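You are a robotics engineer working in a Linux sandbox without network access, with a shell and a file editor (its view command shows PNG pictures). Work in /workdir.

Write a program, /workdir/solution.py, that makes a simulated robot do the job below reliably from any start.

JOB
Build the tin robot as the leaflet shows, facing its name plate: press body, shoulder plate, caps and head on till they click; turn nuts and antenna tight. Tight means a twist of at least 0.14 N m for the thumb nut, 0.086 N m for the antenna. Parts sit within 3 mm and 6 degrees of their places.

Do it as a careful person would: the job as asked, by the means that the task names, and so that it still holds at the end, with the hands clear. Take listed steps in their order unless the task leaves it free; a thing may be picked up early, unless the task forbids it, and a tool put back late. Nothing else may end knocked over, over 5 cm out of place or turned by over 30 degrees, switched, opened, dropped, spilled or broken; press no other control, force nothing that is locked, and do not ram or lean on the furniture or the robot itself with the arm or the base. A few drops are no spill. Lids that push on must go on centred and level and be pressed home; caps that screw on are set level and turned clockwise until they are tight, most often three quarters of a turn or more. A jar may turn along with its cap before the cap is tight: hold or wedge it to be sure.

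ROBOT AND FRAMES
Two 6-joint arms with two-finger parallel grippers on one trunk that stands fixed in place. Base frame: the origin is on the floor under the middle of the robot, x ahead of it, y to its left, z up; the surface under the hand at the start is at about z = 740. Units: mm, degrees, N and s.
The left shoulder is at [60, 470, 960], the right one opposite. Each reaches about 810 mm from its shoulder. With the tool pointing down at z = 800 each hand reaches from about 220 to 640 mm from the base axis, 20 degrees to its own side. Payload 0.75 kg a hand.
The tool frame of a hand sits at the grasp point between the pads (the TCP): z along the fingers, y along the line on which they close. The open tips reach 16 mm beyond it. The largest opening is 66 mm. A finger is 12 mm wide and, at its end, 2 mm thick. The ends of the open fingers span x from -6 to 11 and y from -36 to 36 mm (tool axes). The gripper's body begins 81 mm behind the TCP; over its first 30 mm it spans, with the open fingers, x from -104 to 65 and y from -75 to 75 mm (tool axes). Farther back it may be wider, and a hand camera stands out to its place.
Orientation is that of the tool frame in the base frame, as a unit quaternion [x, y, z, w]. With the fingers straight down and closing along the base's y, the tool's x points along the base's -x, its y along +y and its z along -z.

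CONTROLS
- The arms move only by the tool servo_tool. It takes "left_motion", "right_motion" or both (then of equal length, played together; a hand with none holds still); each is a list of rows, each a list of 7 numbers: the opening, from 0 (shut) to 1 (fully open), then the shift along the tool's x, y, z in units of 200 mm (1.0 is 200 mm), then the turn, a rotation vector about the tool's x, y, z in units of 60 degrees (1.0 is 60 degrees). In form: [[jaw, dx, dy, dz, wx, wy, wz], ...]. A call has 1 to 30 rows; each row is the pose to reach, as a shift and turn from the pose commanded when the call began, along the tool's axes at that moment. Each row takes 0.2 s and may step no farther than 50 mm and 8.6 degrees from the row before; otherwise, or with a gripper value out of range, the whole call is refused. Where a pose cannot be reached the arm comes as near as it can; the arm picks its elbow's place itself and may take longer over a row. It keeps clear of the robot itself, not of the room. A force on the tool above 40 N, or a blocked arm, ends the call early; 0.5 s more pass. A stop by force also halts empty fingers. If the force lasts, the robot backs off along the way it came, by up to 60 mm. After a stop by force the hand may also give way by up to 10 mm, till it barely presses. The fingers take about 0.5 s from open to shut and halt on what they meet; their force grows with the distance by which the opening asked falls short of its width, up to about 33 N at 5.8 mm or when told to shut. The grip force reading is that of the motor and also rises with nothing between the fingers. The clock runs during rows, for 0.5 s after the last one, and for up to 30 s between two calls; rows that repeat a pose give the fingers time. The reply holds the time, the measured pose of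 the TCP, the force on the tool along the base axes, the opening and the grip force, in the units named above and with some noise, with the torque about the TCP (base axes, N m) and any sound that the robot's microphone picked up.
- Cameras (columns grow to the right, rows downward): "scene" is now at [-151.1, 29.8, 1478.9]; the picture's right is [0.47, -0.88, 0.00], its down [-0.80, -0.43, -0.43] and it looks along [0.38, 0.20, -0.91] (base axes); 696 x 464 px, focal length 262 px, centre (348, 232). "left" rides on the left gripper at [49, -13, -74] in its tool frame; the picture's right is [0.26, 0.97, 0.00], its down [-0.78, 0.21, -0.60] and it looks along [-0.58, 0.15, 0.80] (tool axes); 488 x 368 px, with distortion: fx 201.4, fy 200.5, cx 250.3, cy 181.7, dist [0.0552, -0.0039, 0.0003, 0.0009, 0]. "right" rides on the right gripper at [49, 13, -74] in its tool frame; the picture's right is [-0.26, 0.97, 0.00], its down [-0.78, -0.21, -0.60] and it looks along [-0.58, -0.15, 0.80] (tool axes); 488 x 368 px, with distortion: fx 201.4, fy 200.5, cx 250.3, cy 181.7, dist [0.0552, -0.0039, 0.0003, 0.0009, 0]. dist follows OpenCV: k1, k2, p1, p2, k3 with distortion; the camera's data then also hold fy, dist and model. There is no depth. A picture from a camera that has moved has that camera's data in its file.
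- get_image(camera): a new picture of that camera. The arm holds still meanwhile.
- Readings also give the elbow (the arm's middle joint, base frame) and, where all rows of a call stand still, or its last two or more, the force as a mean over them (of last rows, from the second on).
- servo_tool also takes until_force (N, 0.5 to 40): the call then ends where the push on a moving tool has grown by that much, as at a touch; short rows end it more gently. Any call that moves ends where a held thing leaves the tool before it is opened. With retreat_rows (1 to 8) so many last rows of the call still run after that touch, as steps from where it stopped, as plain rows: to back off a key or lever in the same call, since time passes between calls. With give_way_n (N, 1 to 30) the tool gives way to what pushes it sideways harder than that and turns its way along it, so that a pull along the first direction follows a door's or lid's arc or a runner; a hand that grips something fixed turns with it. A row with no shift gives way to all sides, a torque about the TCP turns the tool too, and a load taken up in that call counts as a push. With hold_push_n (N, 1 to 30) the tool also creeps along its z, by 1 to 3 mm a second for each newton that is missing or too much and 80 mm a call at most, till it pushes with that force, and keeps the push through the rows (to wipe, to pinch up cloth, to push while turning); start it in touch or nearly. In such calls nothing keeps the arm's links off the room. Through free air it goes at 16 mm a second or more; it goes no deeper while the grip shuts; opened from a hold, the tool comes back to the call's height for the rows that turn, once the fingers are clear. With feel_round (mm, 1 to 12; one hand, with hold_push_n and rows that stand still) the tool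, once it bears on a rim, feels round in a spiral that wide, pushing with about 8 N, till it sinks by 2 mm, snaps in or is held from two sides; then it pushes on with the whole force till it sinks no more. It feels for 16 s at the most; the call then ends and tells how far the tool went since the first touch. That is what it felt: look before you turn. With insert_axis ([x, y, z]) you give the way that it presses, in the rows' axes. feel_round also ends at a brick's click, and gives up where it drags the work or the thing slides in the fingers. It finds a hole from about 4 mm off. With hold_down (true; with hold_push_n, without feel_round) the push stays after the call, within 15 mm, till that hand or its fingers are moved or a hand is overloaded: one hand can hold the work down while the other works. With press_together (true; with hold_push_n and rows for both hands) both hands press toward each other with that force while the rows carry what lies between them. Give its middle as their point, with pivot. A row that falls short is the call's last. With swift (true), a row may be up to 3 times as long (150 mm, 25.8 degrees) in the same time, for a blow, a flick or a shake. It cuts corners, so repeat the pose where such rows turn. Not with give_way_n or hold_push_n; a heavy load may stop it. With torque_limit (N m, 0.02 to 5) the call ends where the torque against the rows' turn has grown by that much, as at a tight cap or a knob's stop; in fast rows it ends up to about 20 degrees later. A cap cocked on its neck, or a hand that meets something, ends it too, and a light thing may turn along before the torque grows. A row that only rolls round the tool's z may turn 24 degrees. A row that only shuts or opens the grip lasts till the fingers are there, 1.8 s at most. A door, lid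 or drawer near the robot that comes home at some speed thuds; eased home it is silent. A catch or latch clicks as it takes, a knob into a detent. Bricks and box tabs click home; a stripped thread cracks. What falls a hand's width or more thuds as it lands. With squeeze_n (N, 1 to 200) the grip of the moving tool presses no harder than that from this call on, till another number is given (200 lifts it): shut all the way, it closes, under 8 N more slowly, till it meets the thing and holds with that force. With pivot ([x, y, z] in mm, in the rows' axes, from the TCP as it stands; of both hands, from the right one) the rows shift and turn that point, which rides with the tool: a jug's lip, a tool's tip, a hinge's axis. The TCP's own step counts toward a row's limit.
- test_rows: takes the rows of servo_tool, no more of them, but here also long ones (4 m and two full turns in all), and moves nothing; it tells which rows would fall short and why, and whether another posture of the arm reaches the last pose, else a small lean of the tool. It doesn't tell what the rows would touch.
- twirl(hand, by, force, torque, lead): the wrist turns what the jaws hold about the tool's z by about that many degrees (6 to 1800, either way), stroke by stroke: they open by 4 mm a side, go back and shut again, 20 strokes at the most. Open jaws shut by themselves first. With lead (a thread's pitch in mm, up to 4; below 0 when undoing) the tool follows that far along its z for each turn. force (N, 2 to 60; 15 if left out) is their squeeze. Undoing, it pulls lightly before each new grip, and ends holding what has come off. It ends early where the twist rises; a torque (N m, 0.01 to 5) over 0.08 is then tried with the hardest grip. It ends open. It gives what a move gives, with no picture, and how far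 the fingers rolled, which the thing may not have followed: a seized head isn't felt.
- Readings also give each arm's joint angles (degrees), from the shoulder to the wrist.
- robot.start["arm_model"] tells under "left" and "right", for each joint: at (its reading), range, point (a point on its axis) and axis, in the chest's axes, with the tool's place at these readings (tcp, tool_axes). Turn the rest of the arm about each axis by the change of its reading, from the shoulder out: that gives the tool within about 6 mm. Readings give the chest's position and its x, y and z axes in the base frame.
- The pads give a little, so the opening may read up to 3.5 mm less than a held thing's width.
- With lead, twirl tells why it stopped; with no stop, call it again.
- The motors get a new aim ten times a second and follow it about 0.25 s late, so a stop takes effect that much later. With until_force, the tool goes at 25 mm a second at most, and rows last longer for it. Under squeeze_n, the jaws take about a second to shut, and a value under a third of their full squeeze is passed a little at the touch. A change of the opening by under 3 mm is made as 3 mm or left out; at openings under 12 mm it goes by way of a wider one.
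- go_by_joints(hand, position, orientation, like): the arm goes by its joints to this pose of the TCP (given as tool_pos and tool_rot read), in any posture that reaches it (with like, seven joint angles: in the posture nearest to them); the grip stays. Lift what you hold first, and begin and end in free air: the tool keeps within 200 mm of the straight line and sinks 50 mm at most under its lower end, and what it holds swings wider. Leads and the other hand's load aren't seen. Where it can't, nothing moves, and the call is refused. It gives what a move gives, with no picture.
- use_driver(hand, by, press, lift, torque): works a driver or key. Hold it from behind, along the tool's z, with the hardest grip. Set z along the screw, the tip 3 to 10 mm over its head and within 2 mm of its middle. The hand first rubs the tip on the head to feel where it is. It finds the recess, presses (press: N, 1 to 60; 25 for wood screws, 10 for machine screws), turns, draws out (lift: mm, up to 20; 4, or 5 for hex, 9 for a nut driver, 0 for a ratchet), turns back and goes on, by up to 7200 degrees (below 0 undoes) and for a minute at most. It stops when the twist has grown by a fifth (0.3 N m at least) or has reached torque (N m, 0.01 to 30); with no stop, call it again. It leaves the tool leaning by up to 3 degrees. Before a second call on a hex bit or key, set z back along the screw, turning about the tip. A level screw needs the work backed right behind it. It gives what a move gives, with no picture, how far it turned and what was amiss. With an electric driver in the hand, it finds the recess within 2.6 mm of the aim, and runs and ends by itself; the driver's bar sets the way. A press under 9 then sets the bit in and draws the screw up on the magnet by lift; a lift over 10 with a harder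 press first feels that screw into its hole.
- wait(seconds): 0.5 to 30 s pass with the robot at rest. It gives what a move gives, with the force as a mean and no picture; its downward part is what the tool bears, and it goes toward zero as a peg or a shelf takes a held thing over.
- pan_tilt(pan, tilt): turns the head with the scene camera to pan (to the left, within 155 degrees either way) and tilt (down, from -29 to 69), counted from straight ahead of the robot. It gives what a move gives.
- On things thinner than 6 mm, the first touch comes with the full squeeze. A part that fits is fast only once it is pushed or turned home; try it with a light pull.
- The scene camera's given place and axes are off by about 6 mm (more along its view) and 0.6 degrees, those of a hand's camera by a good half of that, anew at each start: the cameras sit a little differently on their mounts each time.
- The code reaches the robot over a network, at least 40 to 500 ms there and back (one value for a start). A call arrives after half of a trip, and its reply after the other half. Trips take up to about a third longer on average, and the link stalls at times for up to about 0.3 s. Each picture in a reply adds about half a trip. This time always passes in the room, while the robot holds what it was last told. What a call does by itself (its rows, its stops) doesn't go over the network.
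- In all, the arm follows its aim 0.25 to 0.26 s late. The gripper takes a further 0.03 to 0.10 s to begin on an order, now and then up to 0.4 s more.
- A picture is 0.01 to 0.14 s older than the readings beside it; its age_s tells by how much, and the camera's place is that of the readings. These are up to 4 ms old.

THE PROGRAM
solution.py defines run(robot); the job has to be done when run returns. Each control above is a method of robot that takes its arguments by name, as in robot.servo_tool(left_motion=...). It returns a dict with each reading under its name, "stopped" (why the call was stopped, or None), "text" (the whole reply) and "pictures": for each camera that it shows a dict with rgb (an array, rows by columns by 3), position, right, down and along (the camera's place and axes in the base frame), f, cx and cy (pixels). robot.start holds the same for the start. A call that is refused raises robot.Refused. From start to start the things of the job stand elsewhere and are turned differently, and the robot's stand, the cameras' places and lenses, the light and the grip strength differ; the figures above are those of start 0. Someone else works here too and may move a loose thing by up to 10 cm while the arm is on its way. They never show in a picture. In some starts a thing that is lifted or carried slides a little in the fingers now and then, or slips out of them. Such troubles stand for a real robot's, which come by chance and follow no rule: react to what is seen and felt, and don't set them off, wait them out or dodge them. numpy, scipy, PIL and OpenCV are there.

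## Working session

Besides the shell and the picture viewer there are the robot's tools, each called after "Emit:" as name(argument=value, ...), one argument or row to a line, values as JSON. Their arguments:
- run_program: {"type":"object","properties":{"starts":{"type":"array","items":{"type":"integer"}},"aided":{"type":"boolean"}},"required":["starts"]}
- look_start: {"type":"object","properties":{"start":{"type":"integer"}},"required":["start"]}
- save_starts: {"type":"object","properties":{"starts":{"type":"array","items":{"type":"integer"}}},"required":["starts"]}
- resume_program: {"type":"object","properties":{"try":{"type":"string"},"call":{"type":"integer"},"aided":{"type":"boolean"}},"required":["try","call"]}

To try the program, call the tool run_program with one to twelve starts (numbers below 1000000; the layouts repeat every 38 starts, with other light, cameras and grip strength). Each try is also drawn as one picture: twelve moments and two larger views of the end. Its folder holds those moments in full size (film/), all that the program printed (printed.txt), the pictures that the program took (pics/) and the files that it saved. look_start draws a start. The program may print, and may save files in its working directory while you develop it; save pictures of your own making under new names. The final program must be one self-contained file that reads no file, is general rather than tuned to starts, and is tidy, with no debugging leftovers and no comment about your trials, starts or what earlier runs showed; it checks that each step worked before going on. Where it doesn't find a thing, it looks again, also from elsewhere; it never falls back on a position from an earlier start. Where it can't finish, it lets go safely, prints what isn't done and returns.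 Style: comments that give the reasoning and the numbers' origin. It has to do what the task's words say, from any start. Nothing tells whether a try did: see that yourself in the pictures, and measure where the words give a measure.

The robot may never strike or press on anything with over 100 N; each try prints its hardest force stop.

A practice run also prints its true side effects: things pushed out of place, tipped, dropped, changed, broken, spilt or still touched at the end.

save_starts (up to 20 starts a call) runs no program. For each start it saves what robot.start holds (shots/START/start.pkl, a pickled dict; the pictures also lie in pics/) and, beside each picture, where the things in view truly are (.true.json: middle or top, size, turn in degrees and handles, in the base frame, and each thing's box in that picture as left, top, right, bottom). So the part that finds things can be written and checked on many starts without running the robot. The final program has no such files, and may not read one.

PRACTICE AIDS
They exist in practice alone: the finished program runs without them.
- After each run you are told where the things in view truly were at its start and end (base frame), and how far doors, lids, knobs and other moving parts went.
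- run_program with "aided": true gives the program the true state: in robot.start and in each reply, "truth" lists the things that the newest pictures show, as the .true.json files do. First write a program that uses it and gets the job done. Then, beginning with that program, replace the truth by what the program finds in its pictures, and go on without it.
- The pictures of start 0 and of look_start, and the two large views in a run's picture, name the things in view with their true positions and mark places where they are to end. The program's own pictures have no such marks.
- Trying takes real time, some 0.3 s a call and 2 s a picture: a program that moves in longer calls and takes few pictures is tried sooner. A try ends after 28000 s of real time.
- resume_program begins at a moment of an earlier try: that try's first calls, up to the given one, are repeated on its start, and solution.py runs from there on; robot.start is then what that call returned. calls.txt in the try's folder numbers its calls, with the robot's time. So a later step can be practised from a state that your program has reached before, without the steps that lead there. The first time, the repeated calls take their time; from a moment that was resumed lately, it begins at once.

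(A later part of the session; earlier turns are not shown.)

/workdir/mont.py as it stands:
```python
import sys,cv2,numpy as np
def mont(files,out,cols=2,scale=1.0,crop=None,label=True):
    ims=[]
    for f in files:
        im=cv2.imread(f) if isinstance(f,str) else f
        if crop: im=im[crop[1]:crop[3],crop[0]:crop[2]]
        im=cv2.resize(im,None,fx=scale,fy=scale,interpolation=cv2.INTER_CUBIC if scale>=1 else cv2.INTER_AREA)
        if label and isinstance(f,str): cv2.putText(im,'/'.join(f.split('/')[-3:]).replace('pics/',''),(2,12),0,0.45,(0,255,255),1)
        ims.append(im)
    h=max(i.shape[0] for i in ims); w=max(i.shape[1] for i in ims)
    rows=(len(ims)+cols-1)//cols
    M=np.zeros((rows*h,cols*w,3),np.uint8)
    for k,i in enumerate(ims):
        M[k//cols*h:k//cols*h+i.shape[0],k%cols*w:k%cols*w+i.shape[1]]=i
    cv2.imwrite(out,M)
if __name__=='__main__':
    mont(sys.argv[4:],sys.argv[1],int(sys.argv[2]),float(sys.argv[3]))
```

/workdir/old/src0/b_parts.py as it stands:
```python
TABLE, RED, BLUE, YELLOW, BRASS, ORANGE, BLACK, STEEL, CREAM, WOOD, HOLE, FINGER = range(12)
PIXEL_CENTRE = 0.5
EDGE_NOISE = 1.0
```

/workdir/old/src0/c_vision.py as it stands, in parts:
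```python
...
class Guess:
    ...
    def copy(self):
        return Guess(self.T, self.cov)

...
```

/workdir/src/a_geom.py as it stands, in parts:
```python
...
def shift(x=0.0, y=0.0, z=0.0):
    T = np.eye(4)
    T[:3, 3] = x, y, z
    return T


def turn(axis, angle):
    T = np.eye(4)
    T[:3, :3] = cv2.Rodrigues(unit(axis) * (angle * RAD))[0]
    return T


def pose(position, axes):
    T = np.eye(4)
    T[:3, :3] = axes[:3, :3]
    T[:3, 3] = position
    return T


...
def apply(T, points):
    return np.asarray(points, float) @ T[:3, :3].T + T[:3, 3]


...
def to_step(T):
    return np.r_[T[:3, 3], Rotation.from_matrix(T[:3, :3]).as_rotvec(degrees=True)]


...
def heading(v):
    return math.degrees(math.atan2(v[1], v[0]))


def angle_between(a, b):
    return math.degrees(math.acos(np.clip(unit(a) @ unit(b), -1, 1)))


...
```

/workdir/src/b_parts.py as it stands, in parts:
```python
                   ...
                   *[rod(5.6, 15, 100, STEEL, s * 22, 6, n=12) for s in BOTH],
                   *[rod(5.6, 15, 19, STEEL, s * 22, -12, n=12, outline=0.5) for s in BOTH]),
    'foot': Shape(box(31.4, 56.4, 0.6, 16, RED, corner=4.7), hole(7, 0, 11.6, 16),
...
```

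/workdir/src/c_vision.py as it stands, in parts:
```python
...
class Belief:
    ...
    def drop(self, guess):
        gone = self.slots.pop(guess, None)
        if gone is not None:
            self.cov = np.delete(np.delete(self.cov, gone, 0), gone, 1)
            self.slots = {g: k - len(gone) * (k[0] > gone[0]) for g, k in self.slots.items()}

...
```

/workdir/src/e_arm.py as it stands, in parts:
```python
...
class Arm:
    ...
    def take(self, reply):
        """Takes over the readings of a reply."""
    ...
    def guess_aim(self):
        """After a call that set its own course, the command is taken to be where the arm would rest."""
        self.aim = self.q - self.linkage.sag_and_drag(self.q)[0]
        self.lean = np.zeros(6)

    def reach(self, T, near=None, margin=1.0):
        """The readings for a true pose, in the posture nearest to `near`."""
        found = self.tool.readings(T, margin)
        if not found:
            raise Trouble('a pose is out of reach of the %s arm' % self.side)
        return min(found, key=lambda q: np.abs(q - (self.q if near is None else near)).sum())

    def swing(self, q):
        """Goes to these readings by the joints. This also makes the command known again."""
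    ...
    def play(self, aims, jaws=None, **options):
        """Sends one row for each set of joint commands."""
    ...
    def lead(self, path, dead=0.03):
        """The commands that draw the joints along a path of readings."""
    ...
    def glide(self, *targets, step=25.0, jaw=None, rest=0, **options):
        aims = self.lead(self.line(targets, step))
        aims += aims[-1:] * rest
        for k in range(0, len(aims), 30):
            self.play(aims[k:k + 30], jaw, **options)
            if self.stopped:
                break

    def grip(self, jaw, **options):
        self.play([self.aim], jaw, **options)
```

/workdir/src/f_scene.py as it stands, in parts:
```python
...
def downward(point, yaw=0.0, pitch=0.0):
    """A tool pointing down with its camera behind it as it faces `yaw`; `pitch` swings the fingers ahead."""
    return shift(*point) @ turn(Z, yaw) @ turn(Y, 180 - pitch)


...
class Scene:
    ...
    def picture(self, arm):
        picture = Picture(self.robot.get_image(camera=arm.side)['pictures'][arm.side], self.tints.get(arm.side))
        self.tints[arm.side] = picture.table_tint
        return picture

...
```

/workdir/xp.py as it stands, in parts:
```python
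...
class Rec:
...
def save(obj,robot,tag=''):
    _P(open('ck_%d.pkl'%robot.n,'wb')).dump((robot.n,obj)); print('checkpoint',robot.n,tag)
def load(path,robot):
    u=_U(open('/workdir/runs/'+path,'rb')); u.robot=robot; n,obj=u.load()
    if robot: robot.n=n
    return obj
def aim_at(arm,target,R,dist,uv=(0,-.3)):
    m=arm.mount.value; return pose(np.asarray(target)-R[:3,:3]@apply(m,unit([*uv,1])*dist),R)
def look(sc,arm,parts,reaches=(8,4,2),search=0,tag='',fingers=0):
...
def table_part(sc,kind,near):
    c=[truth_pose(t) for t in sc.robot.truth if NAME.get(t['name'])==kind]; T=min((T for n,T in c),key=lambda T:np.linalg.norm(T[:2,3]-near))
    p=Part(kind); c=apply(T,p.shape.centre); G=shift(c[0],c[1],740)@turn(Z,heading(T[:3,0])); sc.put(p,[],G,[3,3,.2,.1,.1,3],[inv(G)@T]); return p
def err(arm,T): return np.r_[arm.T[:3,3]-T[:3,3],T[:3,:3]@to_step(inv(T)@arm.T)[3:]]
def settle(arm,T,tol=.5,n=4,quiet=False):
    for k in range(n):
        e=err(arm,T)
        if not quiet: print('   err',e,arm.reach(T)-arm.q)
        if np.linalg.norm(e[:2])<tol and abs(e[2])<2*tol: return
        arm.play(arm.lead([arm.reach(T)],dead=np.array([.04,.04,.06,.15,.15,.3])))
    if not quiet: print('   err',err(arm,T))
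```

```bash
cd /workdir && python mont.py v/a.png 2 1 runs/009_start4/ov_005.png runs/009_start4/ov_011.png runs/009_start4/ov_021.png runs/009_start4/ov_023.png; sed -n '/^#22/,/^#27/p' runs/009_start4/log.txt | cut -c1-400
```

```text
#22 servo_tool {'left_motion': 1}
time_s: 26.7
left_tool_pos: [466.7, 44.5, 795.1]
left_tool_rot: [-0.01, 0.991, -0.016, 0.134]
left_contact_force: [-2.2, 1.8, 3.7]
left_mean force: [-0.98, 0.21, 3.37]
left_ft_torque: [0.2, -0.07, 0.01]
left_opening: 49.7
left_gripper_force: 28.6
left_joint angles: [49.9, 51.2, 0.0, 61.2, -12.7, 56.9, 56.8]
left_elbow: [235.0, 262.8, 1102.0]
right_tool_pos: [249.0, -421.1, 998.6]
right_tool_rot: [0.0, 1.0, -0.001, -0.001]
right_contact_force: [0.5, 1.4, 0.7]
right_mean force: [1.15, 1.12, 0.33]
right_ft_torque: [-0.04, 0.03, -0.04]
right_opening: 66.0
right_gripper_force: 0.1
right_joint angles: [14.5, -30.3, 0.0, 130.0, 0.0, 80.4, 14.5]
right_elbow: [-37.0, -494.9, 1249.0]
left joints allow a turn about the tool's z of: [230.0, -110.0]
chest position: [-0.2, 0.1, 959.8]
chest axes: [[1.0, 0.0, 0.0001], [0.0, 1.0, 0.0], [-0.0001, 0.0, 1.0]]
head pan, tilt: [4.4, 52.0]
#23 get_image {'camera': 'left'}

#24 servo_tool {'left_motion': 7}
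time_s: 29.4
left_tool_pos: [462.7, 47.3, 795.7]
left_tool_rot: [0.001, 0.993, -0.012, 0.12]
left_contact_force: [4.2, -4.6, -15.1]
left_mean force: [4.01, -4.51, -14.02]
left_ft_torque: [-0.16, -0.13, 0.07]
left_opening: 49.7
left_gripper_force: 28.1
left_joint angles: [49.6, 51.0, 0.0, 61.2, -11.2, 58.3, 54.7]
left_elbow: [235.1, 263.9, 1102.9]
right_tool_pos: [249.0, -421.1, 998.5]
right_tool_rot: [0.0, 1.0, -0.001, -0.001]
right_contact_force: [0.5, 1.0, 0.5]
right_mean force: [0.94, 1.11, 0.45]
right_ft_torque: [-0.02, 0.05, -0.02]
right_opening: 66.0
right_gripper_force: 0.1
right_joint angles: [14.5, -30.3, 0.0, 130.0, 0.0, 80.4, 14.5]
right_elbow: [-37.0, -494.9, 1249.0]
left joints allow a turn about the tool's z of: [230.0, -120.0]
chest position: [0.1, 0.1, 959.8]
chest axes: [[1.0, 0.0, -0.0002], [0.0, 1.0, 0.0], [0.0002, 0.0, 1.0]]
head pan, tilt: [4.4, 52.0]
#25 get_image {'camera': 'left'}

#26 servo_tool {'left_motion': 14}
time_s: 33.5
left_tool_pos: [400.5, 108.2, 797.7]
left_tool_rot: [0.001, 0.992, -0.005, 0.123]
left_contact_force: [6.8, -7.4, -15.6]
left_mean force: [7.22, -8.29, -16.07]
left_ft_torque: [0.04, 0.16, 0.01]
left_opening: 49.7
left_gripper_force: 28.3
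left_joint angles: [51.0, 35.4, 0.0, 91.2, -14.9, 45.0, 60.6]
left_elbow: [200.0, 296.9, 1170.1]
right_tool_pos: [248.9, -421.2, 998.5]
right_tool_rot: [0.0, 1.0, -0.001, -0.001]
right_contact_force: [0.4, 0.9, -0.2]
right_mean force: [0.8, 0.86, 0.21]
right_ft_torque: [-0.07, 0.02, -0.03]
right_opening: 66.0
right_gripper_force: 0.1
right_joint angles: [14.5, -30.3, 0.0, 130.1, 0.0, 80.4, 14.5]
right_elbow: [-37.0, -494.9, 1249.0]
left joints allow a turn about the tool's z of: [230.0, -110.0]
chest position: [-0.0, 0.1, 959.8]
chest axes: [[1.0, 0.0, -0.0002], [0.0, 1.0, 0.0], [0.0002, 0.0, 1.0]]
head pan, tilt: [4.4, 52.0]
#27 get_image {'camera': 'left'}
```

View /workdir/v/a.png

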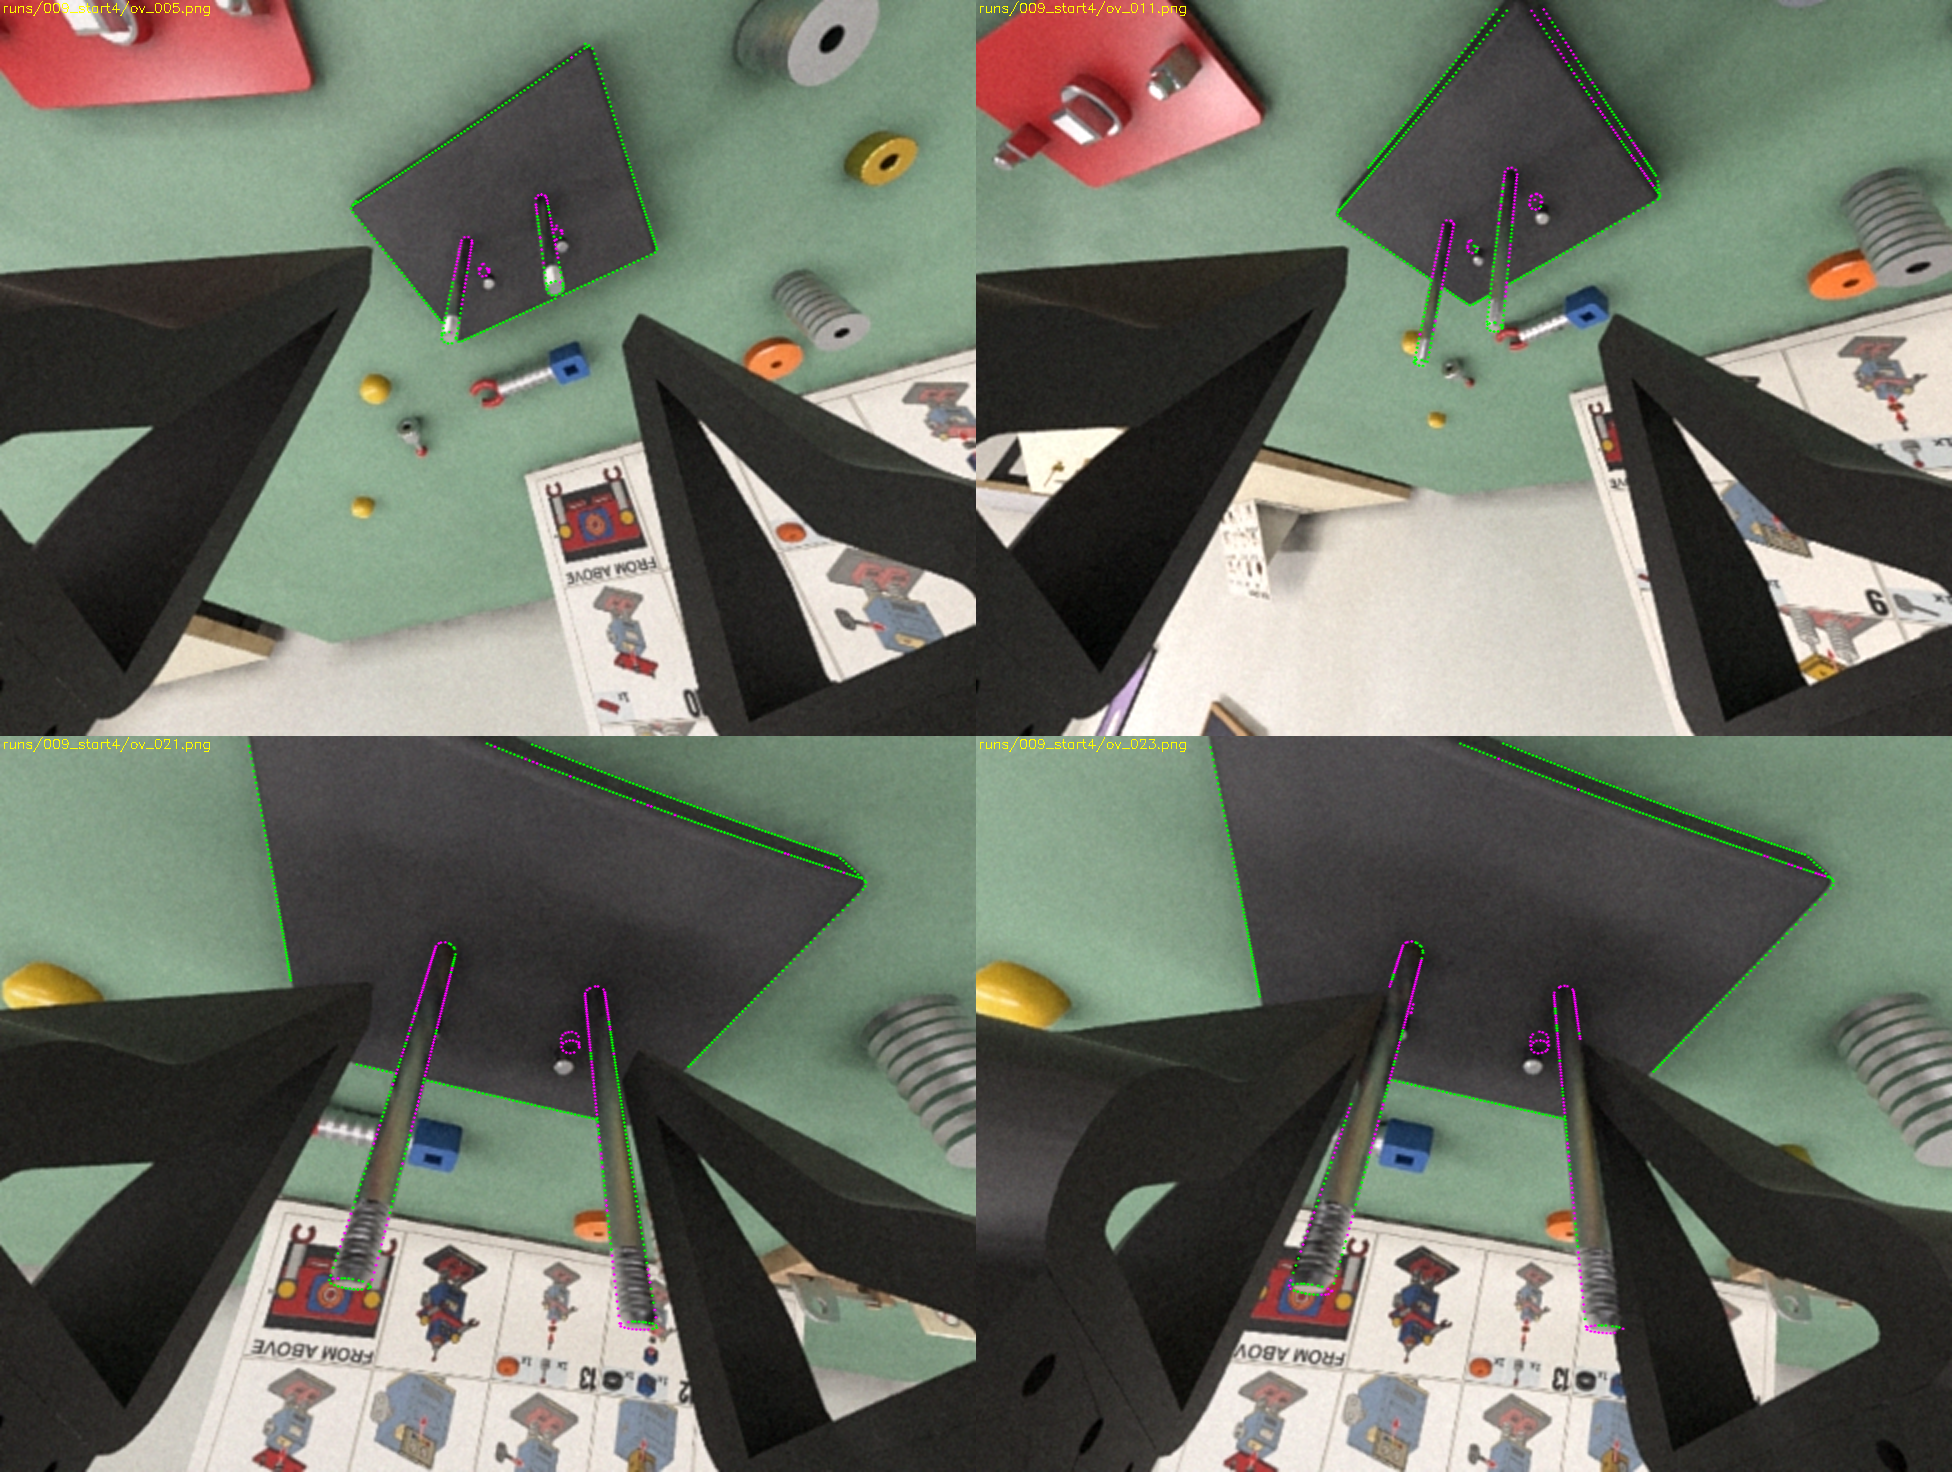

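```bash
cd /workdir && sed -i 's/\*\[rod(5.6, 15, 19, STEEL, s \* 22, -12, n=12, outline=0.5) for s in BOTH\]/*[rod(4.5, 15, 24, STEEL, s * 22, -15, n=12, outline=0.5) for s in BOTH]/' src/b_parts.py && cat >> xp.py <<'E'
def pick(sc,arm,p,T,up=35,jaw=1.0):
    "T: function of the part's pose giving the tool's pose"
    c=p.centre; G=T(p)
    arm.swing(arm.reach(aim_at(arm,c,G,190,(0,-.2)))); look(sc,arm,[p],(8,4,2),search=30)
    arm.glide(T(p)@shift(0,0,-up),jaw=jaw); look(sc,arm,[p],(6,3,2))
    arm.glide(T(p),step=15); settle(arm,T(p),1.0,3,True); print('  grasp err',err(arm,T(p)))
    arm.grip(0); print('  closed',arm.opening,arm.grip_force,arm.force)
    H=inv(arm.T)@p.T; sc.put(p,[arm.tool],H,[1.5,1.5,1.5,2,2,2]); arm.held=p
    arm.glide(shift(0,0,40)@arm.T); look(sc,arm,[p],(6,3,2)); print('  in hand moved',to_step(inv(H)@p.guess.value))
def side_view(arm,target,yaw,dist=190,pitch=45,uv=(0,-.35)):
    return aim_at(arm,target,downward(target,yaw,pitch),dist,uv)
def gap(p,G):
    e=to_step(inv(G)@p.T); return np.r_[G[:3,:3]@e[:3],G[:3,:3]@e[3:]]
def upright(T,axis):
    "T turned so that its z is along the axis"
    v=np.cross(T[:3,2],axis); return pose(T[:3,3],turn(v,angle_between(T[:3,2],axis))@T) if np.linalg.norm(v)>1e-6 else T
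E
cat > solution.py <<'E'
import sys; sys.path.insert(0,'/workdir')
from xp import *
def run(robot):
    robot=Rec(robot); sc,st,T=load('009_start4/ck_21.pkl',robot); L,R=sc.arms
    L.grip(0); H=inv(L.T)@st.T; S0=st.T
    S1=shift(425,105,740)@turn(Z,50)
    L.glide(shift(0,0,8)@L.T,step=5)
    L.glide(shift(0,0,8)@S1@inv(H),step=6,rest=2); print(L.force,err(L,S1@inv(H)))
    L.glide(shift(0,0,-5)@L.T,step=5); L.grip(1); sc.put(st,[],shift(*(L.T@H)[:2,3],740)@turn(Z,heading((L.T@H)[:3,0])),[3,3,.2,.1,.1,4])
    L.glide(shift(0,0,110)@L.T); look(sc,L,[st],(10,6,3,2)); print(st.T[:3,3],heading(st.T[:3,0]),robot.truth[0])
    c=st.centre
    for yaw,pitch,d,uv in [(60,25,260,(0,-.3)),(30,30,220,(0,-.3)),(100,45,220,(0,-.4)),(70,45,200,(0,-.5))]:
        if yaw==60: L.swing(L.reach(downward([400,300,950],-20)))
        try: R.swing(R.reach(side_view(R,c,yaw,d,pitch,uv)))
        except Trouble as e: print(e,yaw); continue
        look(sc,R,[st],(12,8,4,2),search=40)
    R.swing(R.reach(side_view(R,c+[0,0,55],70,200,45,(0,-.35)))); look(sc,R,[st])
    leg=table_part(sc,'leg',[460,176]); print(leg.centre)
    pick(sc,L,leg,lambda p:downward(apply(p.T,[0,0,30]),-30)@shift(-3.5,0,-12))
    L.glide(shift(0,0,85)@L.T)
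    def goal(z,dx=0,dy=0): return upright(pose(apply(st.T,[-22,6,100+z])+[dx,dy,0],leg.T),Z)
    def tool(z,dx=0,dy=0): return goal(z,dx,dy)@inv(leg.guess.value)
    L.glide(tool(25)); look(sc,L,[leg,st]); look(sc,R,[leg,st]); print(gap(leg,goal(0)))
    L.glide(tool(5),step=10); look(sc,L,[leg,st]); look(sc,R,[leg,st]); print(gap(leg,goal(0)))
    save((sc,st,leg),robot)
E
```

```text
(no output)
```

Emit:
resume_program(
  try="009_start4",
  call=21,
  aided=true,
)

```text
start 4: the program ran to its end; ended at 66 s after 33 calls; force stops 0; side effects: none; picture: runs/010_start4/film.png
truly, at the start (base frame, mm): robot stand middle [473.0, 48.0, 790.0], turned 89.0 degrees; robot foot middle [609.0, 535.0, 748.0], turned 17.0 degrees; robot leg middle [460.0, 176.0, 763.0], turned -55.0 degrees; robot foot middle [472.0, 274.0, 748.0], turned 100.0 degrees; robot leg middle [596.0, 176.0, 763.0], turned -75.0 degrees; hip plate middle [346.0, 111.0, 745.0], turned -47.0 degrees; spring motor middle [315.0, 293.0, 757.0], turned 157.0 degrees; chest panel middle [631.0, 401.0, 761.0], turned -84.0 degrees; winding key middle [639.0, 328.0, 763.0], turned -84.0 degrees; robot arm middle [423.0, -224.0, 748.0], turned -83.0 degrees; robot arm middle [579.0, 4.0, 748.0], turned -1.0 degrees; neck ring middle [418.0, -162.0, 745.0], turned -12.0 degrees; crown disc middle [647.0, 157.0, 745.0], turned -103.0 degrees; thumb nut middle [406.0, 301.0, 747.0], turned 54.0 degrees; thumb nut middle [534.0, 212.0, 747.0], turned -36.0 degrees; robot body middle [440.0, 504.0, 768.0], turned 105.0 degrees
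truly, at the end (base frame, mm): robot stand middle [426.0, 91.0, 790.0], turned 69.0 degrees; robot foot middle [609.0, 535.0, 748.0], turned 17.0 degrees; robot leg middle [507.0, 200.0, 763.0], turned -56.0 degrees; robot foot middle [472.0, 274.0, 748.0], turned 100.0 degrees; robot leg middle [596.0, 176.0, 763.0], turned -75.0 degrees; hip plate middle [333.0, 116.0, 745.0], turned -36.0 degrees; spring motor middle [315.0, 293.0, 757.0], turned 157.0 degrees; chest panel middle [631.0, 401.0, 761.0], turned -84.0 degrees; winding key middle [639.0, 328.0, 763.0], turned -84.0 degrees; robot arm middle [423.0, -224.0, 748.0], turned -83.0 degrees; robot arm middle [579.0, 4.0, 748.0], turned -1.0 degrees; neck ring middle [418.0, -162.0, 745.0], turned -12.0 degrees; crown disc middle [647.0, 157.0, 745.0], turned -103.0 degrees; thumb nut middle [406.0, 301.0, 747.0], turned 54.0 degrees; thumb nut middle [534.0, 212.0, 747.0], turned -36.0 degrees; robot body middle [440.0, 504.0, 768.0], turned 105.0 degrees
[ 0.  -0.5 -0.7] [ 7.83  7.26 11.04  0.13 -0.4   1.01]
28 look left  stand 0.15/198 moved 0.9 
[442.13 122.44 739.98] 55.257750246575476 {'name': 'robot stand', 'centre': [426.0, 91.0, 790.0], 'size': [130.0, 100.0, 100.0], 'yaw': 69.0, 'tilt': 0, 'foot_top_z': [740.0, 840.0]}
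31 look right  stand 0.48/214 moved 5.0 shift [  4 -10] 0.13
33 look right  stand 0.59/255 moved 12.2 shift [14 -4] 0.31
35 look right  stand 0.60/239 moved 7.0 shift [-2 -4] 0.27
37 look right  stand 0.60/230 moved 5.8 shift [ 2 -2] 0.31
39 look right  stand 0.65/184 moved 3.7 
[460.   176.   763.25]
41 look left  leg 0.83/40 moved 0.5 shift [-4 -8] 0.80
43 look left  leg 0.04/58 moved 0.2 
  grasp err [-0.84 -0.13 -0.5  -0.   -0.07  0.23]
  closed 0.0 20.9 [ 2.11 -0.87  1.6 ]
47 look left  leg 0.08/23 moved 0.5 
  in hand moved [ 0.5  -0.54  0.02  0.32 -0.01 -0.01]
50 look left  leg 0.20/23 stand 0.15/148 moved 1.4 
51 look right  leg 0.30/45 stand 0.68/180 moved 2.5 
[-0.46  2.66 22.22  0.72  0.08  0.  ]
53 look left  leg 0.23/21 stand 0.13/158 moved 0.9 
54 look right  leg 0.21/42 stand 0.70/159 moved 1.5 
[-0.09  0.76  4.48  0.24 -0.76 -0.  ]
checkpoint 54
```

```bash
cd /workdir && cat >> xp.py <<'E'
def refresh(sc):
    r=sc.robot.wait(seconds=.5)
    for a in sc.arms: a.take(r); a.guess_aim(); a.jaw=1.0 if a.opening>64 else 0.0; a.held=None
def remove(sc,p): sc.belief.drop(p.guess); sc.parts.remove(p)
E
cat > solution.py <<'E'
import sys; sys.path.insert(0,'/workdir')
from xp import *
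def run(robot):
    robot=Rec(robot); sc,st,T=load('009_start4/ck_21.pkl',robot); L,R=sc.arms; robot.n=54
    refresh(sc); L.grip(1); R.swing(R.reach(downward([300,-250,950],30))); L.swing(L.reach(downward([400,200,950],-30))); sc.picture(L)
    remove(sc,st); st=table_part(sc,'stand',[426,91]); c=st.centre
    for yaw,pitch,d in [(-45,5,200),(20,0,190),(-100,0,190)]:
        L.swing(L.reach(aim_at(L,c,downward(c,yaw,pitch),d,(0,-.25)))); look(sc,L,[st],(8,4,2))
    L.swing(L.reach(downward([400,300,950],-20)))
    for yaw,pitch,d,uv in [(60,25,260,(0,-.3)),(30,30,220,(0,-.3)),(100,45,220,(0,-.4)),(70,45,200,(0,-.5))]:
        R.swing(R.reach(side_view(R,c,yaw,d,pitch,uv))); look(sc,R,[st],(12,8,4,2),search=40 if yaw in(60,30) else 0)
    R.swing(R.reach(side_view(R,c+[0,0,55],70,200,45,(0,-.35)))); look(sc,R,[st])
    leg=table_part(sc,'leg',[500,200]); print(leg.centre)
    pick(sc,L,leg,lambda p:downward(apply(p.T,[0,0,30]),-30)@shift(-3.5,0,-12))
    L.glide(shift(0,0,85)@L.T)
    def goal(z,dx=0,dy=0): return upright(pose(apply(st.T,[-22,6,100+z])+[dx,dy,0],leg.T),Z)
    def tool(z,dx=0,dy=0): return goal(z,dx,dy)@inv(leg.guess.value)
    L.glide(tool(25)); look(sc,L,[leg,st]); look(sc,R,[leg,st]); print(gap(leg,goal(0)))
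    L.glide(tool(5),step=10); look(sc,L,[leg,st]); look(sc,R,[leg,st]); print(gap(leg,goal(0)))
    save((sc,st,leg),robot)
E
```

```text
(no output)
```

Emit:
resume_program(
  try="010_start4",
  call=54,
  aided=true,
)

```text
start 4: the program ran to its end; ended at 110 s after 38 calls; force stops 0; side effects: tin leg0 is still touched; tin leg0 does not stay where it was left; picture: runs/011_start4/film.png
truly, at the start (base frame, mm): robot stand middle [473.0, 48.0, 790.0], turned 89.0 degrees; robot foot middle [609.0, 535.0, 748.0], turned 17.0 degrees; robot leg middle [460.0, 176.0, 763.0], turned -55.0 degrees; robot foot middle [472.0, 274.0, 748.0], turned 100.0 degrees; robot leg middle [596.0, 176.0, 763.0], turned -75.0 degrees; hip plate middle [346.0, 111.0, 745.0], turned -47.0 degrees; spring motor middle [315.0, 293.0, 757.0], turned 157.0 degrees; chest panel middle [631.0, 401.0, 761.0], turned -84.0 degrees; winding key middle [639.0, 328.0, 763.0], turned -84.0 degrees; robot arm middle [423.0, -224.0, 748.0], turned -83.0 degrees; robot arm middle [579.0, 4.0, 748.0], turned -1.0 degrees; neck ring middle [418.0, -162.0, 745.0], turned -12.0 degrees; crown disc middle [647.0, 157.0, 745.0], turned -103.0 degrees; thumb nut middle [406.0, 301.0, 747.0], turned 54.0 degrees; thumb nut middle [534.0, 212.0, 747.0], turned -36.0 degrees; robot body middle [440.0, 504.0, 768.0], turned 105.0 degrees
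truly, at the end (base frame, mm): robot stand middle [426.0, 91.0, 790.0], turned 69.0 degrees; robot foot middle [609.0, 535.0, 748.0], turned 17.0 degrees; robot leg middle [413.0, 74.0, 867.0], turned -53.0 degrees; robot foot middle [472.0, 274.0, 748.0], turned 100.0 degrees; robot leg middle [596.0, 176.0, 763.0], turned -75.0 degrees; hip plate middle [333.0, 116.0, 745.0], turned -36.0 degrees; spring motor middle [315.0, 293.0, 757.0], turned 157.0 degrees; chest panel middle [631.0, 401.0, 761.0], turned -84.0 degrees; winding key middle [639.0, 328.0, 763.0], turned -84.0 degrees; robot arm middle [423.0, -224.0, 748.0], turned -83.0 degrees; robot arm middle [579.0, 4.0, 748.0], turned -1.0 degrees; neck ring middle [418.0, -162.0, 745.0], turned -12.0 degrees; crown disc middle [647.0, 157.0, 745.0], turned -103.0 degrees; thumb nut middle [406.0, 301.0, 747.0], turned 54.0 degrees; thumb nut middle [534.0, 212.0, 747.0], turned -36.0 degrees; robot body middle [440.0, 504.0, 768.0], turned 105.0 degrees
61 look left  stand 0.71/228 moved 0.6 
63 look left  stand 0.75/215 moved 1.0 
65 look left  stand 0.68/199 moved 1.1 
68 look right  stand 0.68/204 moved 1.6 shift [2 6] 0.26
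70 look right  stand 0.71/265 moved 1.1 shift [4 0] 0.50
72 look right  stand 0.64/212 moved 1.3 
74 look right  stand 0.67/204 moved 1.5 
76 look right  stand 0.70/176 moved 3.2 
[507.   200.   763.25]
78 look left  leg 0.74/48 moved 0.3 shift [ 0 -2] 0.71
80 look left  leg 0.68/69 moved 1.0 
  grasp err [-0.52  0.04 -1.7   0.1   0.19  0.41]
  closed 21.3 28.3 [ 4.44 -3.2  -0.79]
85 look left  leg 0.72/71 moved 1.0 
  in hand moved [ 1.52 -0.03 -0.11  0.01  0.14 -0.14]
88 look left  leg 0.80/71 stand 0.73/131 moved 0.7 
89 look right  leg 0.68/40 stand 0.64/168 moved 5.1 
[-1.77 -0.64 23.62  0.34  0.52 -0.  ]
91 look left  leg 0.81/71 stand 0.68/151 moved 0.9 
92 look right  leg 0.70/38 stand 0.65/150 moved 2.8 
[ 2.2   1.84  3.47 -0.3  -0.03  0.  ]
checkpoint 92
```

```bash
cd /workdir && python mont.py v/a.png 2 1 runs/011_start4/ov_080.png runs/011_start4/ov_089.png runs/011_start4/ov_091.png runs/011_start4/ov_092.png
```

```text
(no output)
```

View /workdir/v/a.png

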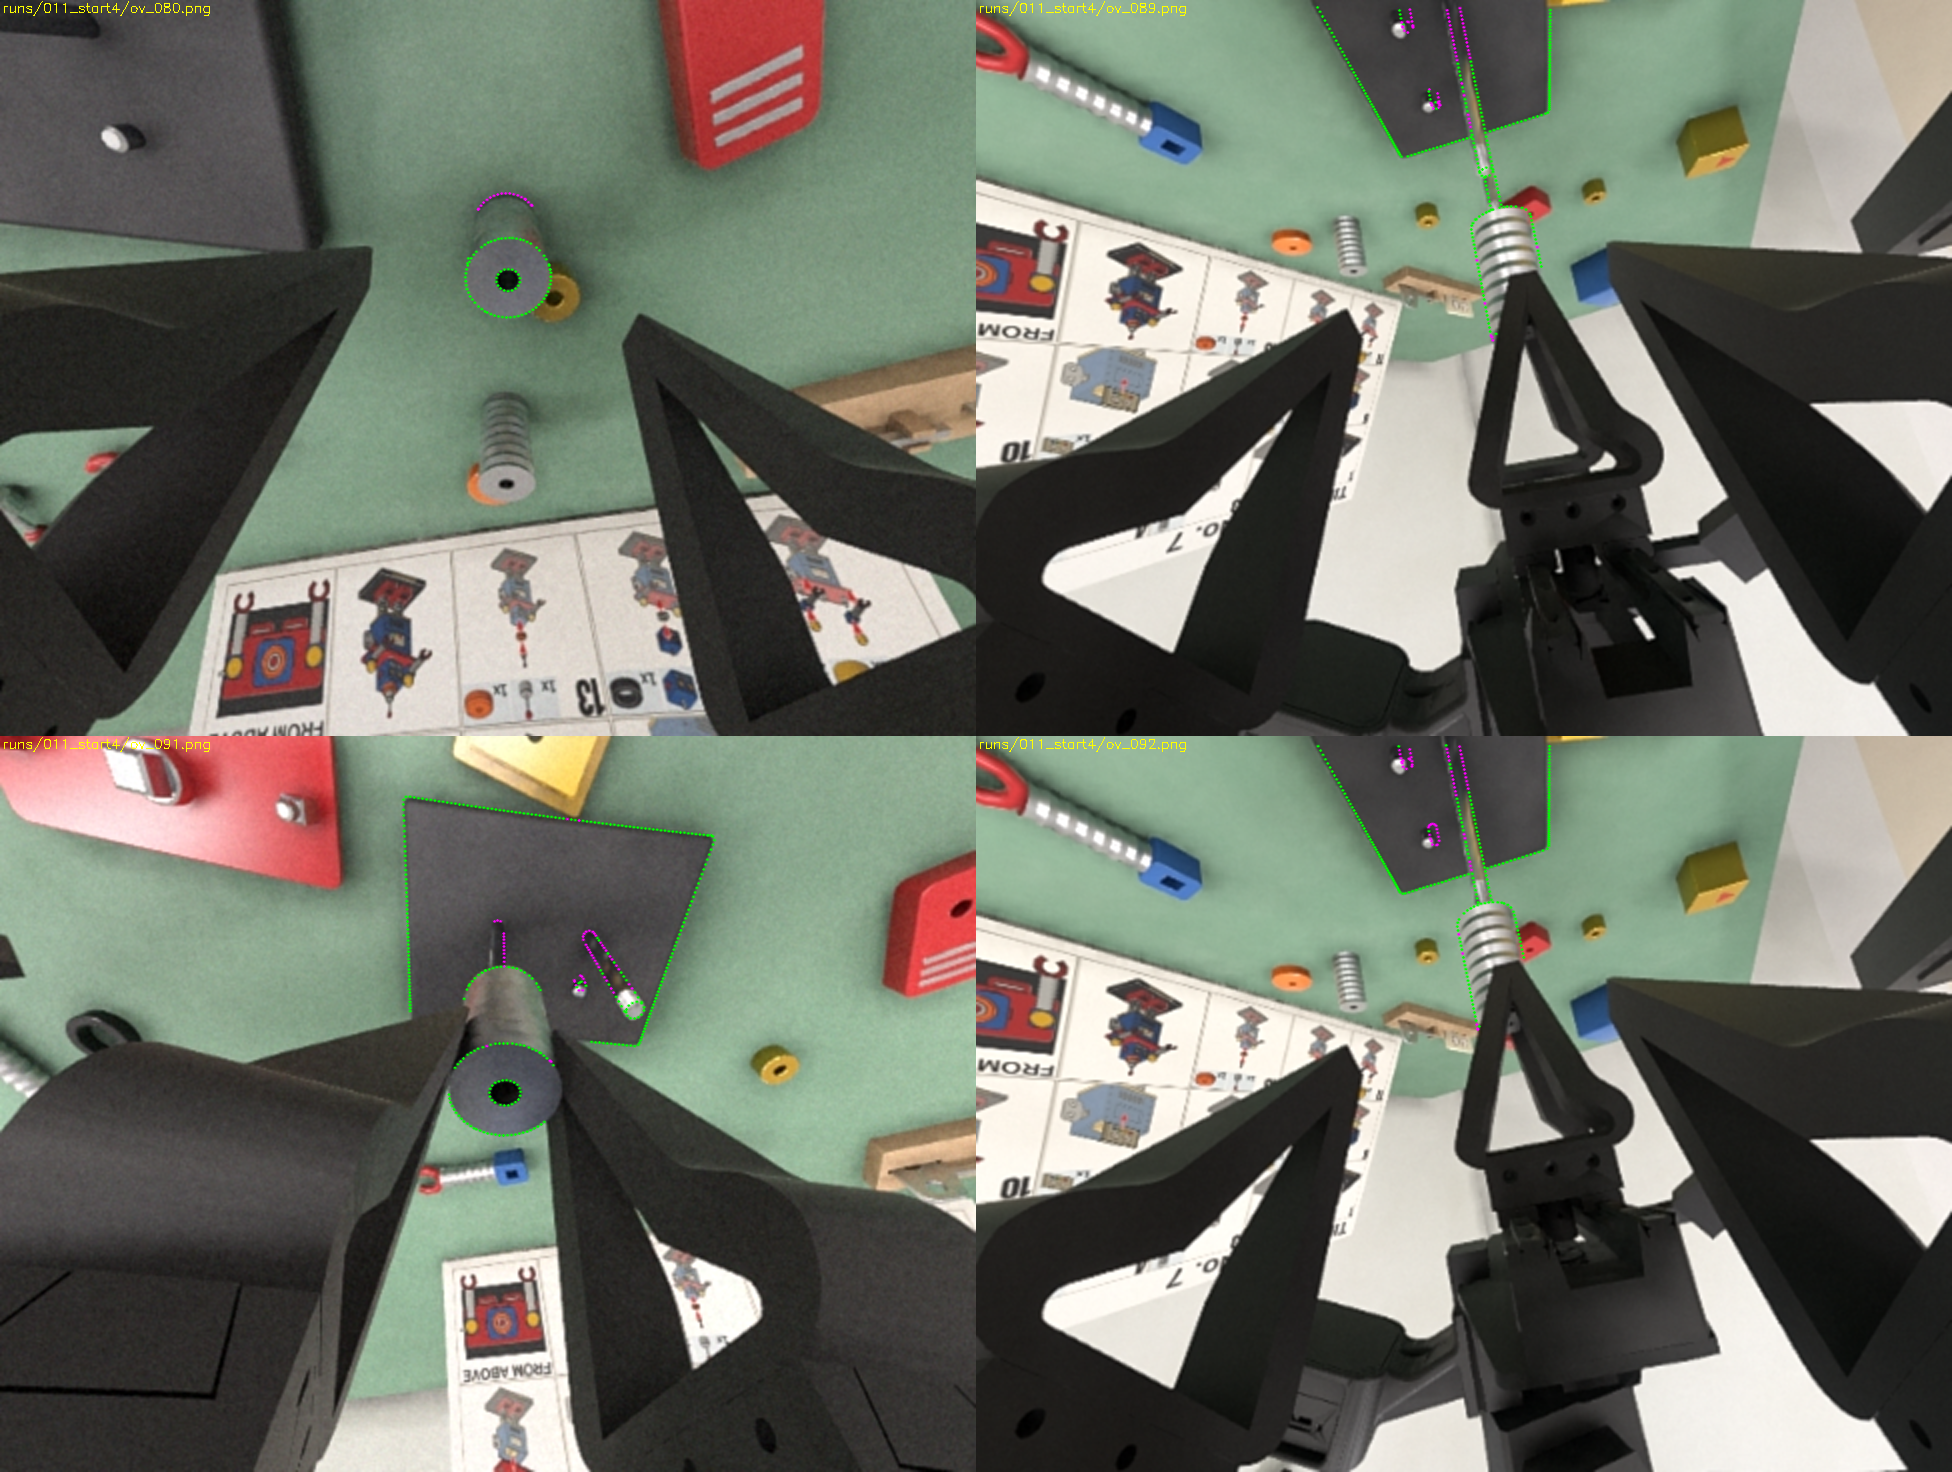

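```bash
cd /workdir && sed -i 's/STEEL, s \* 22, -15, n=12/STEEL, s * 22, -18, n=12/' src/b_parts.py && cat > solution.py <<'E'
import sys; sys.path.insert(0,'/workdir')
from xp import *
def run(robot):
    robot=Rec(robot); sc,st,leg=load('011_start4/ck_92.pkl',robot); L,R=sc.arms
    def goal(z,dx=0,dy=0): return upright(pose(apply(st.T,[-22,6,100+z])+[dx,dy,0],leg.T),Z)
    def tool(z,dx=0,dy=0): return goal(z,dx,dy)@inv(leg.guess.value)
    for dx,dy in [(0,0),(1,0),(0,-1.5),(-2.2,0),(0,3)]:
        L.glide(tool(4,dx,dy),step=3); settle(L,tool(3,dx,dy),.4,4,True); print('want',dx,dy,'at',gap(leg,goal(0)))
        L.glide(tool(-1,dx,dy),step=1); print('    -1',gap(leg,goal(0)),L.force)
        L.play(L.lead([L.reach(shift(0,0,-k)@L.T) for k in (2,4,6,8)])); print('    -9',gap(leg,goal(0)),L.force)
        L.glide(tool(8,dx,dy),step=4)
    look(sc,L,[leg,st]); look(sc,R,[leg,st])
    for dx,dy in [(2.5,0),(-2,-2.5)]:
        L.swing(L.reach(tool(8,dx,dy))); settle(L,tool(1.5,dx,dy),.7,3,True); print('want',dx,dy,'at',gap(leg,goal(0))); t=robot.last['time_s']
        L.play([L.aim],hold_push_n=8,feel_round=5); print(robot.last['time_s']-t,L.stopped,gap(leg,goal(0)),L.force); print([l for l in L.text.split('\n') if not l.startswith(('left_','right_','chest','head'))])
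        L.guess_aim(); look(sc,L,[leg,st]); look(sc,R,[leg,st]); print(gap(leg,goal(0)))
        L.glide(tool(10),step=8); print(gap(leg,goal(0)))
E
```

```text
(no output)
```

Emit:
resume_program(
  try="011_start4",
  call=92,
  aided=true,
)

```text
start 4: the program ran to its end; ended at 203 s after 57 calls; force stops 0; side effects: tin leg0 is still touched; picture: runs/012_start4/film.png
truly, at the start (base frame, mm): robot stand middle [473.0, 48.0, 790.0], turned 89.0 degrees; robot foot middle [609.0, 535.0, 748.0], turned 17.0 degrees; robot leg middle [460.0, 176.0, 763.0], turned -55.0 degrees; robot foot middle [472.0, 274.0, 748.0], turned 100.0 degrees; robot leg middle [596.0, 176.0, 763.0], turned -75.0 degrees; hip plate middle [346.0, 111.0, 745.0], turned -47.0 degrees; spring motor middle [315.0, 293.0, 757.0], turned 157.0 degrees; chest panel middle [631.0, 401.0, 761.0], turned -84.0 degrees; winding key middle [639.0, 328.0, 763.0], turned -84.0 degrees; robot arm middle [423.0, -224.0, 748.0], turned -83.0 degrees; robot arm middle [579.0, 4.0, 748.0], turned -1.0 degrees; neck ring middle [418.0, -162.0, 745.0], turned -12.0 degrees; crown disc middle [647.0, 157.0, 745.0], turned -103.0 degrees; thumb nut middle [406.0, 301.0, 747.0], turned 54.0 degrees; thumb nut middle [534.0, 212.0, 747.0], turned -36.0 degrees; robot body middle [440.0, 504.0, 768.0], turned 105.0 degrees
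truly, at the end (base frame, mm): robot stand middle [426.0, 91.0, 790.0], turned 69.0 degrees; robot leg middle [417.0, 77.0, 863.0], turned -53.0 degrees; robot foot middle [472.0, 274.0, 748.0], turned 100.0 degrees; robot leg middle [596.0, 176.0, 763.0], turned -75.0 degrees; hip plate middle [333.0, 116.0, 745.0], turned -36.0 degrees; spring motor middle [315.0, 293.0, 757.0], turned 157.0 degrees; chest panel middle [631.0, 401.0, 761.0], turned -84.0 degrees; winding key middle [639.0, 328.0, 763.0], turned -84.0 degrees; robot arm middle [423.0, -224.0, 748.0], turned -83.0 degrees; robot arm middle [579.0, 4.0, 748.0], turned -1.0 degrees; neck ring middle [418.0, -162.0, 745.0], turned -12.0 degrees; crown disc middle [647.0, 157.0, 745.0], turned -103.0 degrees; thumb nut middle [406.0, 301.0, 747.0], turned 54.0 degrees; thumb nut middle [534.0, 212.0, 747.0], turned -36.0 degrees; robot body middle [440.0, 504.0, 768.0], turned 105.0 degrees; shoulder plate middle [329.0, -38.0, 758.0], turned 65.0 degrees
want 0 0 at [-1.09  3.16  2.24  0.66  0.29  0.  ]
    -1 [ 0.78 -0.91 -1.78 -0.17 -0.1   0.  ] [1.1 0.4 4.3]
    -9 [ 0.88 -0.9  -7.2  -0.26 -0.19  0.  ] [0.4 1.5 3.1]
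want 1 0 at [1.24 1.37 2.69 0.14 0.3  0.  ]
    -1 [ 3.79  0.14 -0.92  0.13 -0.31  0.  ] [ 2.2 -1.2  6.1]
    -9 [ 5.03 -0.67 -1.17 -0.28 -0.92  0.  ] [ 2.3 -0.8 13.5]
want 0 -1.5 at [-1.01 -0.28  1.74  0.22  0.03 -0.  ]
    -1 [-1.26 -1.54 -0.08 -0.02  0.3  -0.  ] [-7.   6.8 -0.1]
    -9 [ 0.48 -3.4  -0.97 -0.72 -0.2   0.  ] [ 1.8 -1.9 13.6]
want -2.2 0 at [-0.53 -0.83  4.95 -0.04 -0.36 -0.  ]
    -1 [-1.65  0.01 -0.96 -0.03  0.26 -0.  ] [ 2.7 -2.9  8.7]
    -9 [-0.56 -1.23 -1.12 -0.45 -0.12  0.  ] [ 0.7 -0.8 13.6]
want 0 3 at [-2.46  5.82  0.06  0.79  0.68  0.  ]
    -1 [-1.25  1.89  0.63 -0.18  0.11 -0.  ] [ 4.6 -3.7 -1. ]
    -9 [-0.19  0.19 -1.17 -0.94 -0.55  0.  ] [ 3.3 -1.8 13.3]
133 look left  leg 0.79/70 stand 0.72/141 moved 2.4 
134 look right  leg 0.40/39 stand 0.27/151 moved 1.4 
want 2.5 0 at [ 2.09  0.63  1.66  0.09  0.07 -0.  ]
10.299999999999983 None [  1.43  -0.33 -64.18   0.3    0.5   -0.  ] [-1.57  2.15  3.76]
['time_s: 174.6', "left joints allow a turn about the tool's z of: [190.0, -150.0]", 'the left tool went since the first touch: [-0.3, 0.0, -52.2]']
139 look left  leg 0.76/56 stand 0.66/189 moved 2.0 
140 look right  leg 0.37/29 stand 0.38/81 moved 1.2 
[  0.94  -0.38 -63.66   0.28   0.43  -0.  ]
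[-0.   -0.08  1.73  0.5   0.51 -0.  ]
want -2 -2.5 at [-1.26 -2.53  0.66  0.2   0.07  0.  ]
17.900000000000006 None [ 6.9  -2.36 -0.87 -0.95 -0.43  0.  ] [ 0.17 -0.63  9.42]
['time_s: 200.3', "left joints allow a turn about the tool's z of: [190.0, -150.0]", 'the left tool went since the first touch: [6.2, 2.5, -0.3]']
147 look left  leg 0.67/70 stand 0.72/169 moved 1.9 
148 look right  leg 0.18/38 stand 0.11/148 moved 0.4 
[ 6.82 -2.67 -0.75 -1.08 -0.36 -0.  ]
[ 6.51  4.74 -0.37  0.55  0.25  0.  ]
```

```bash
cd /workdir && cat > solution.py <<'E'
import sys; sys.path.insert(0,'/workdir')
from xp import *
def run(robot):
    robot=Rec(robot); sc,st,leg=load('011_start4/ck_92.pkl',robot); L,R=sc.arms
    L.swing(L.reach(shift(0,0,45)@L.T)); a0=L.aim.copy(); rng=np.random.default_rng(1); D=[]
    def play(kind,aims,**kw):
        before=L.q.copy(),L.aim.copy(); L.play(list(aims)); D.append(dict(kind=kind,q0=before[0]-a0,a0=before[1]-a0,aims=np.array(aims)-a0,q=L.q-a0,t=robot.last['time_s'],f=L.force,tq=robot.last['left_ft_torque'],**kw))
    for rep in range(6):
        for rate in (.08,.16,.32,.6):
            d=rng.choice([-1,1],6); c=a0+rng.uniform(-.3,.3,6); n=round(1.9/rate)
            play('ramp',[c-d*rate*n]*2+[c-d*rate*k for k in range(n,-1,-1)],d=d,rate=rate)
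            play('still',[L.aim])
            for k in range(3): play('step',[L.aim+d*rng.uniform(.02,.35,6)],d=d)
        for half,n in ((1,16),(2,14)):
            c=a0+rng.uniform(-.3,.3,6); A=np.array([.8,1.2,1.1,.6,.6,.7])*(2 if half==1 else 1); d=rng.choice([-1,1],6)
            play('dither',[c+d*A*(-1)**k*(1-k/n) for k in range(n+1) for _ in range(half)],half=half,d=d)
            for k in range(3):
                d=rng.choice([-1,1],6); play('pulse',[c+d*rng.uniform(.2,1.5,6),c],d=d)
    for k in range(6): play('still',[L.aim]*(1+k*2))
    pickle.dump((a0,D),open('id.pkl','wb'))
E
```

```text
(no output)
```

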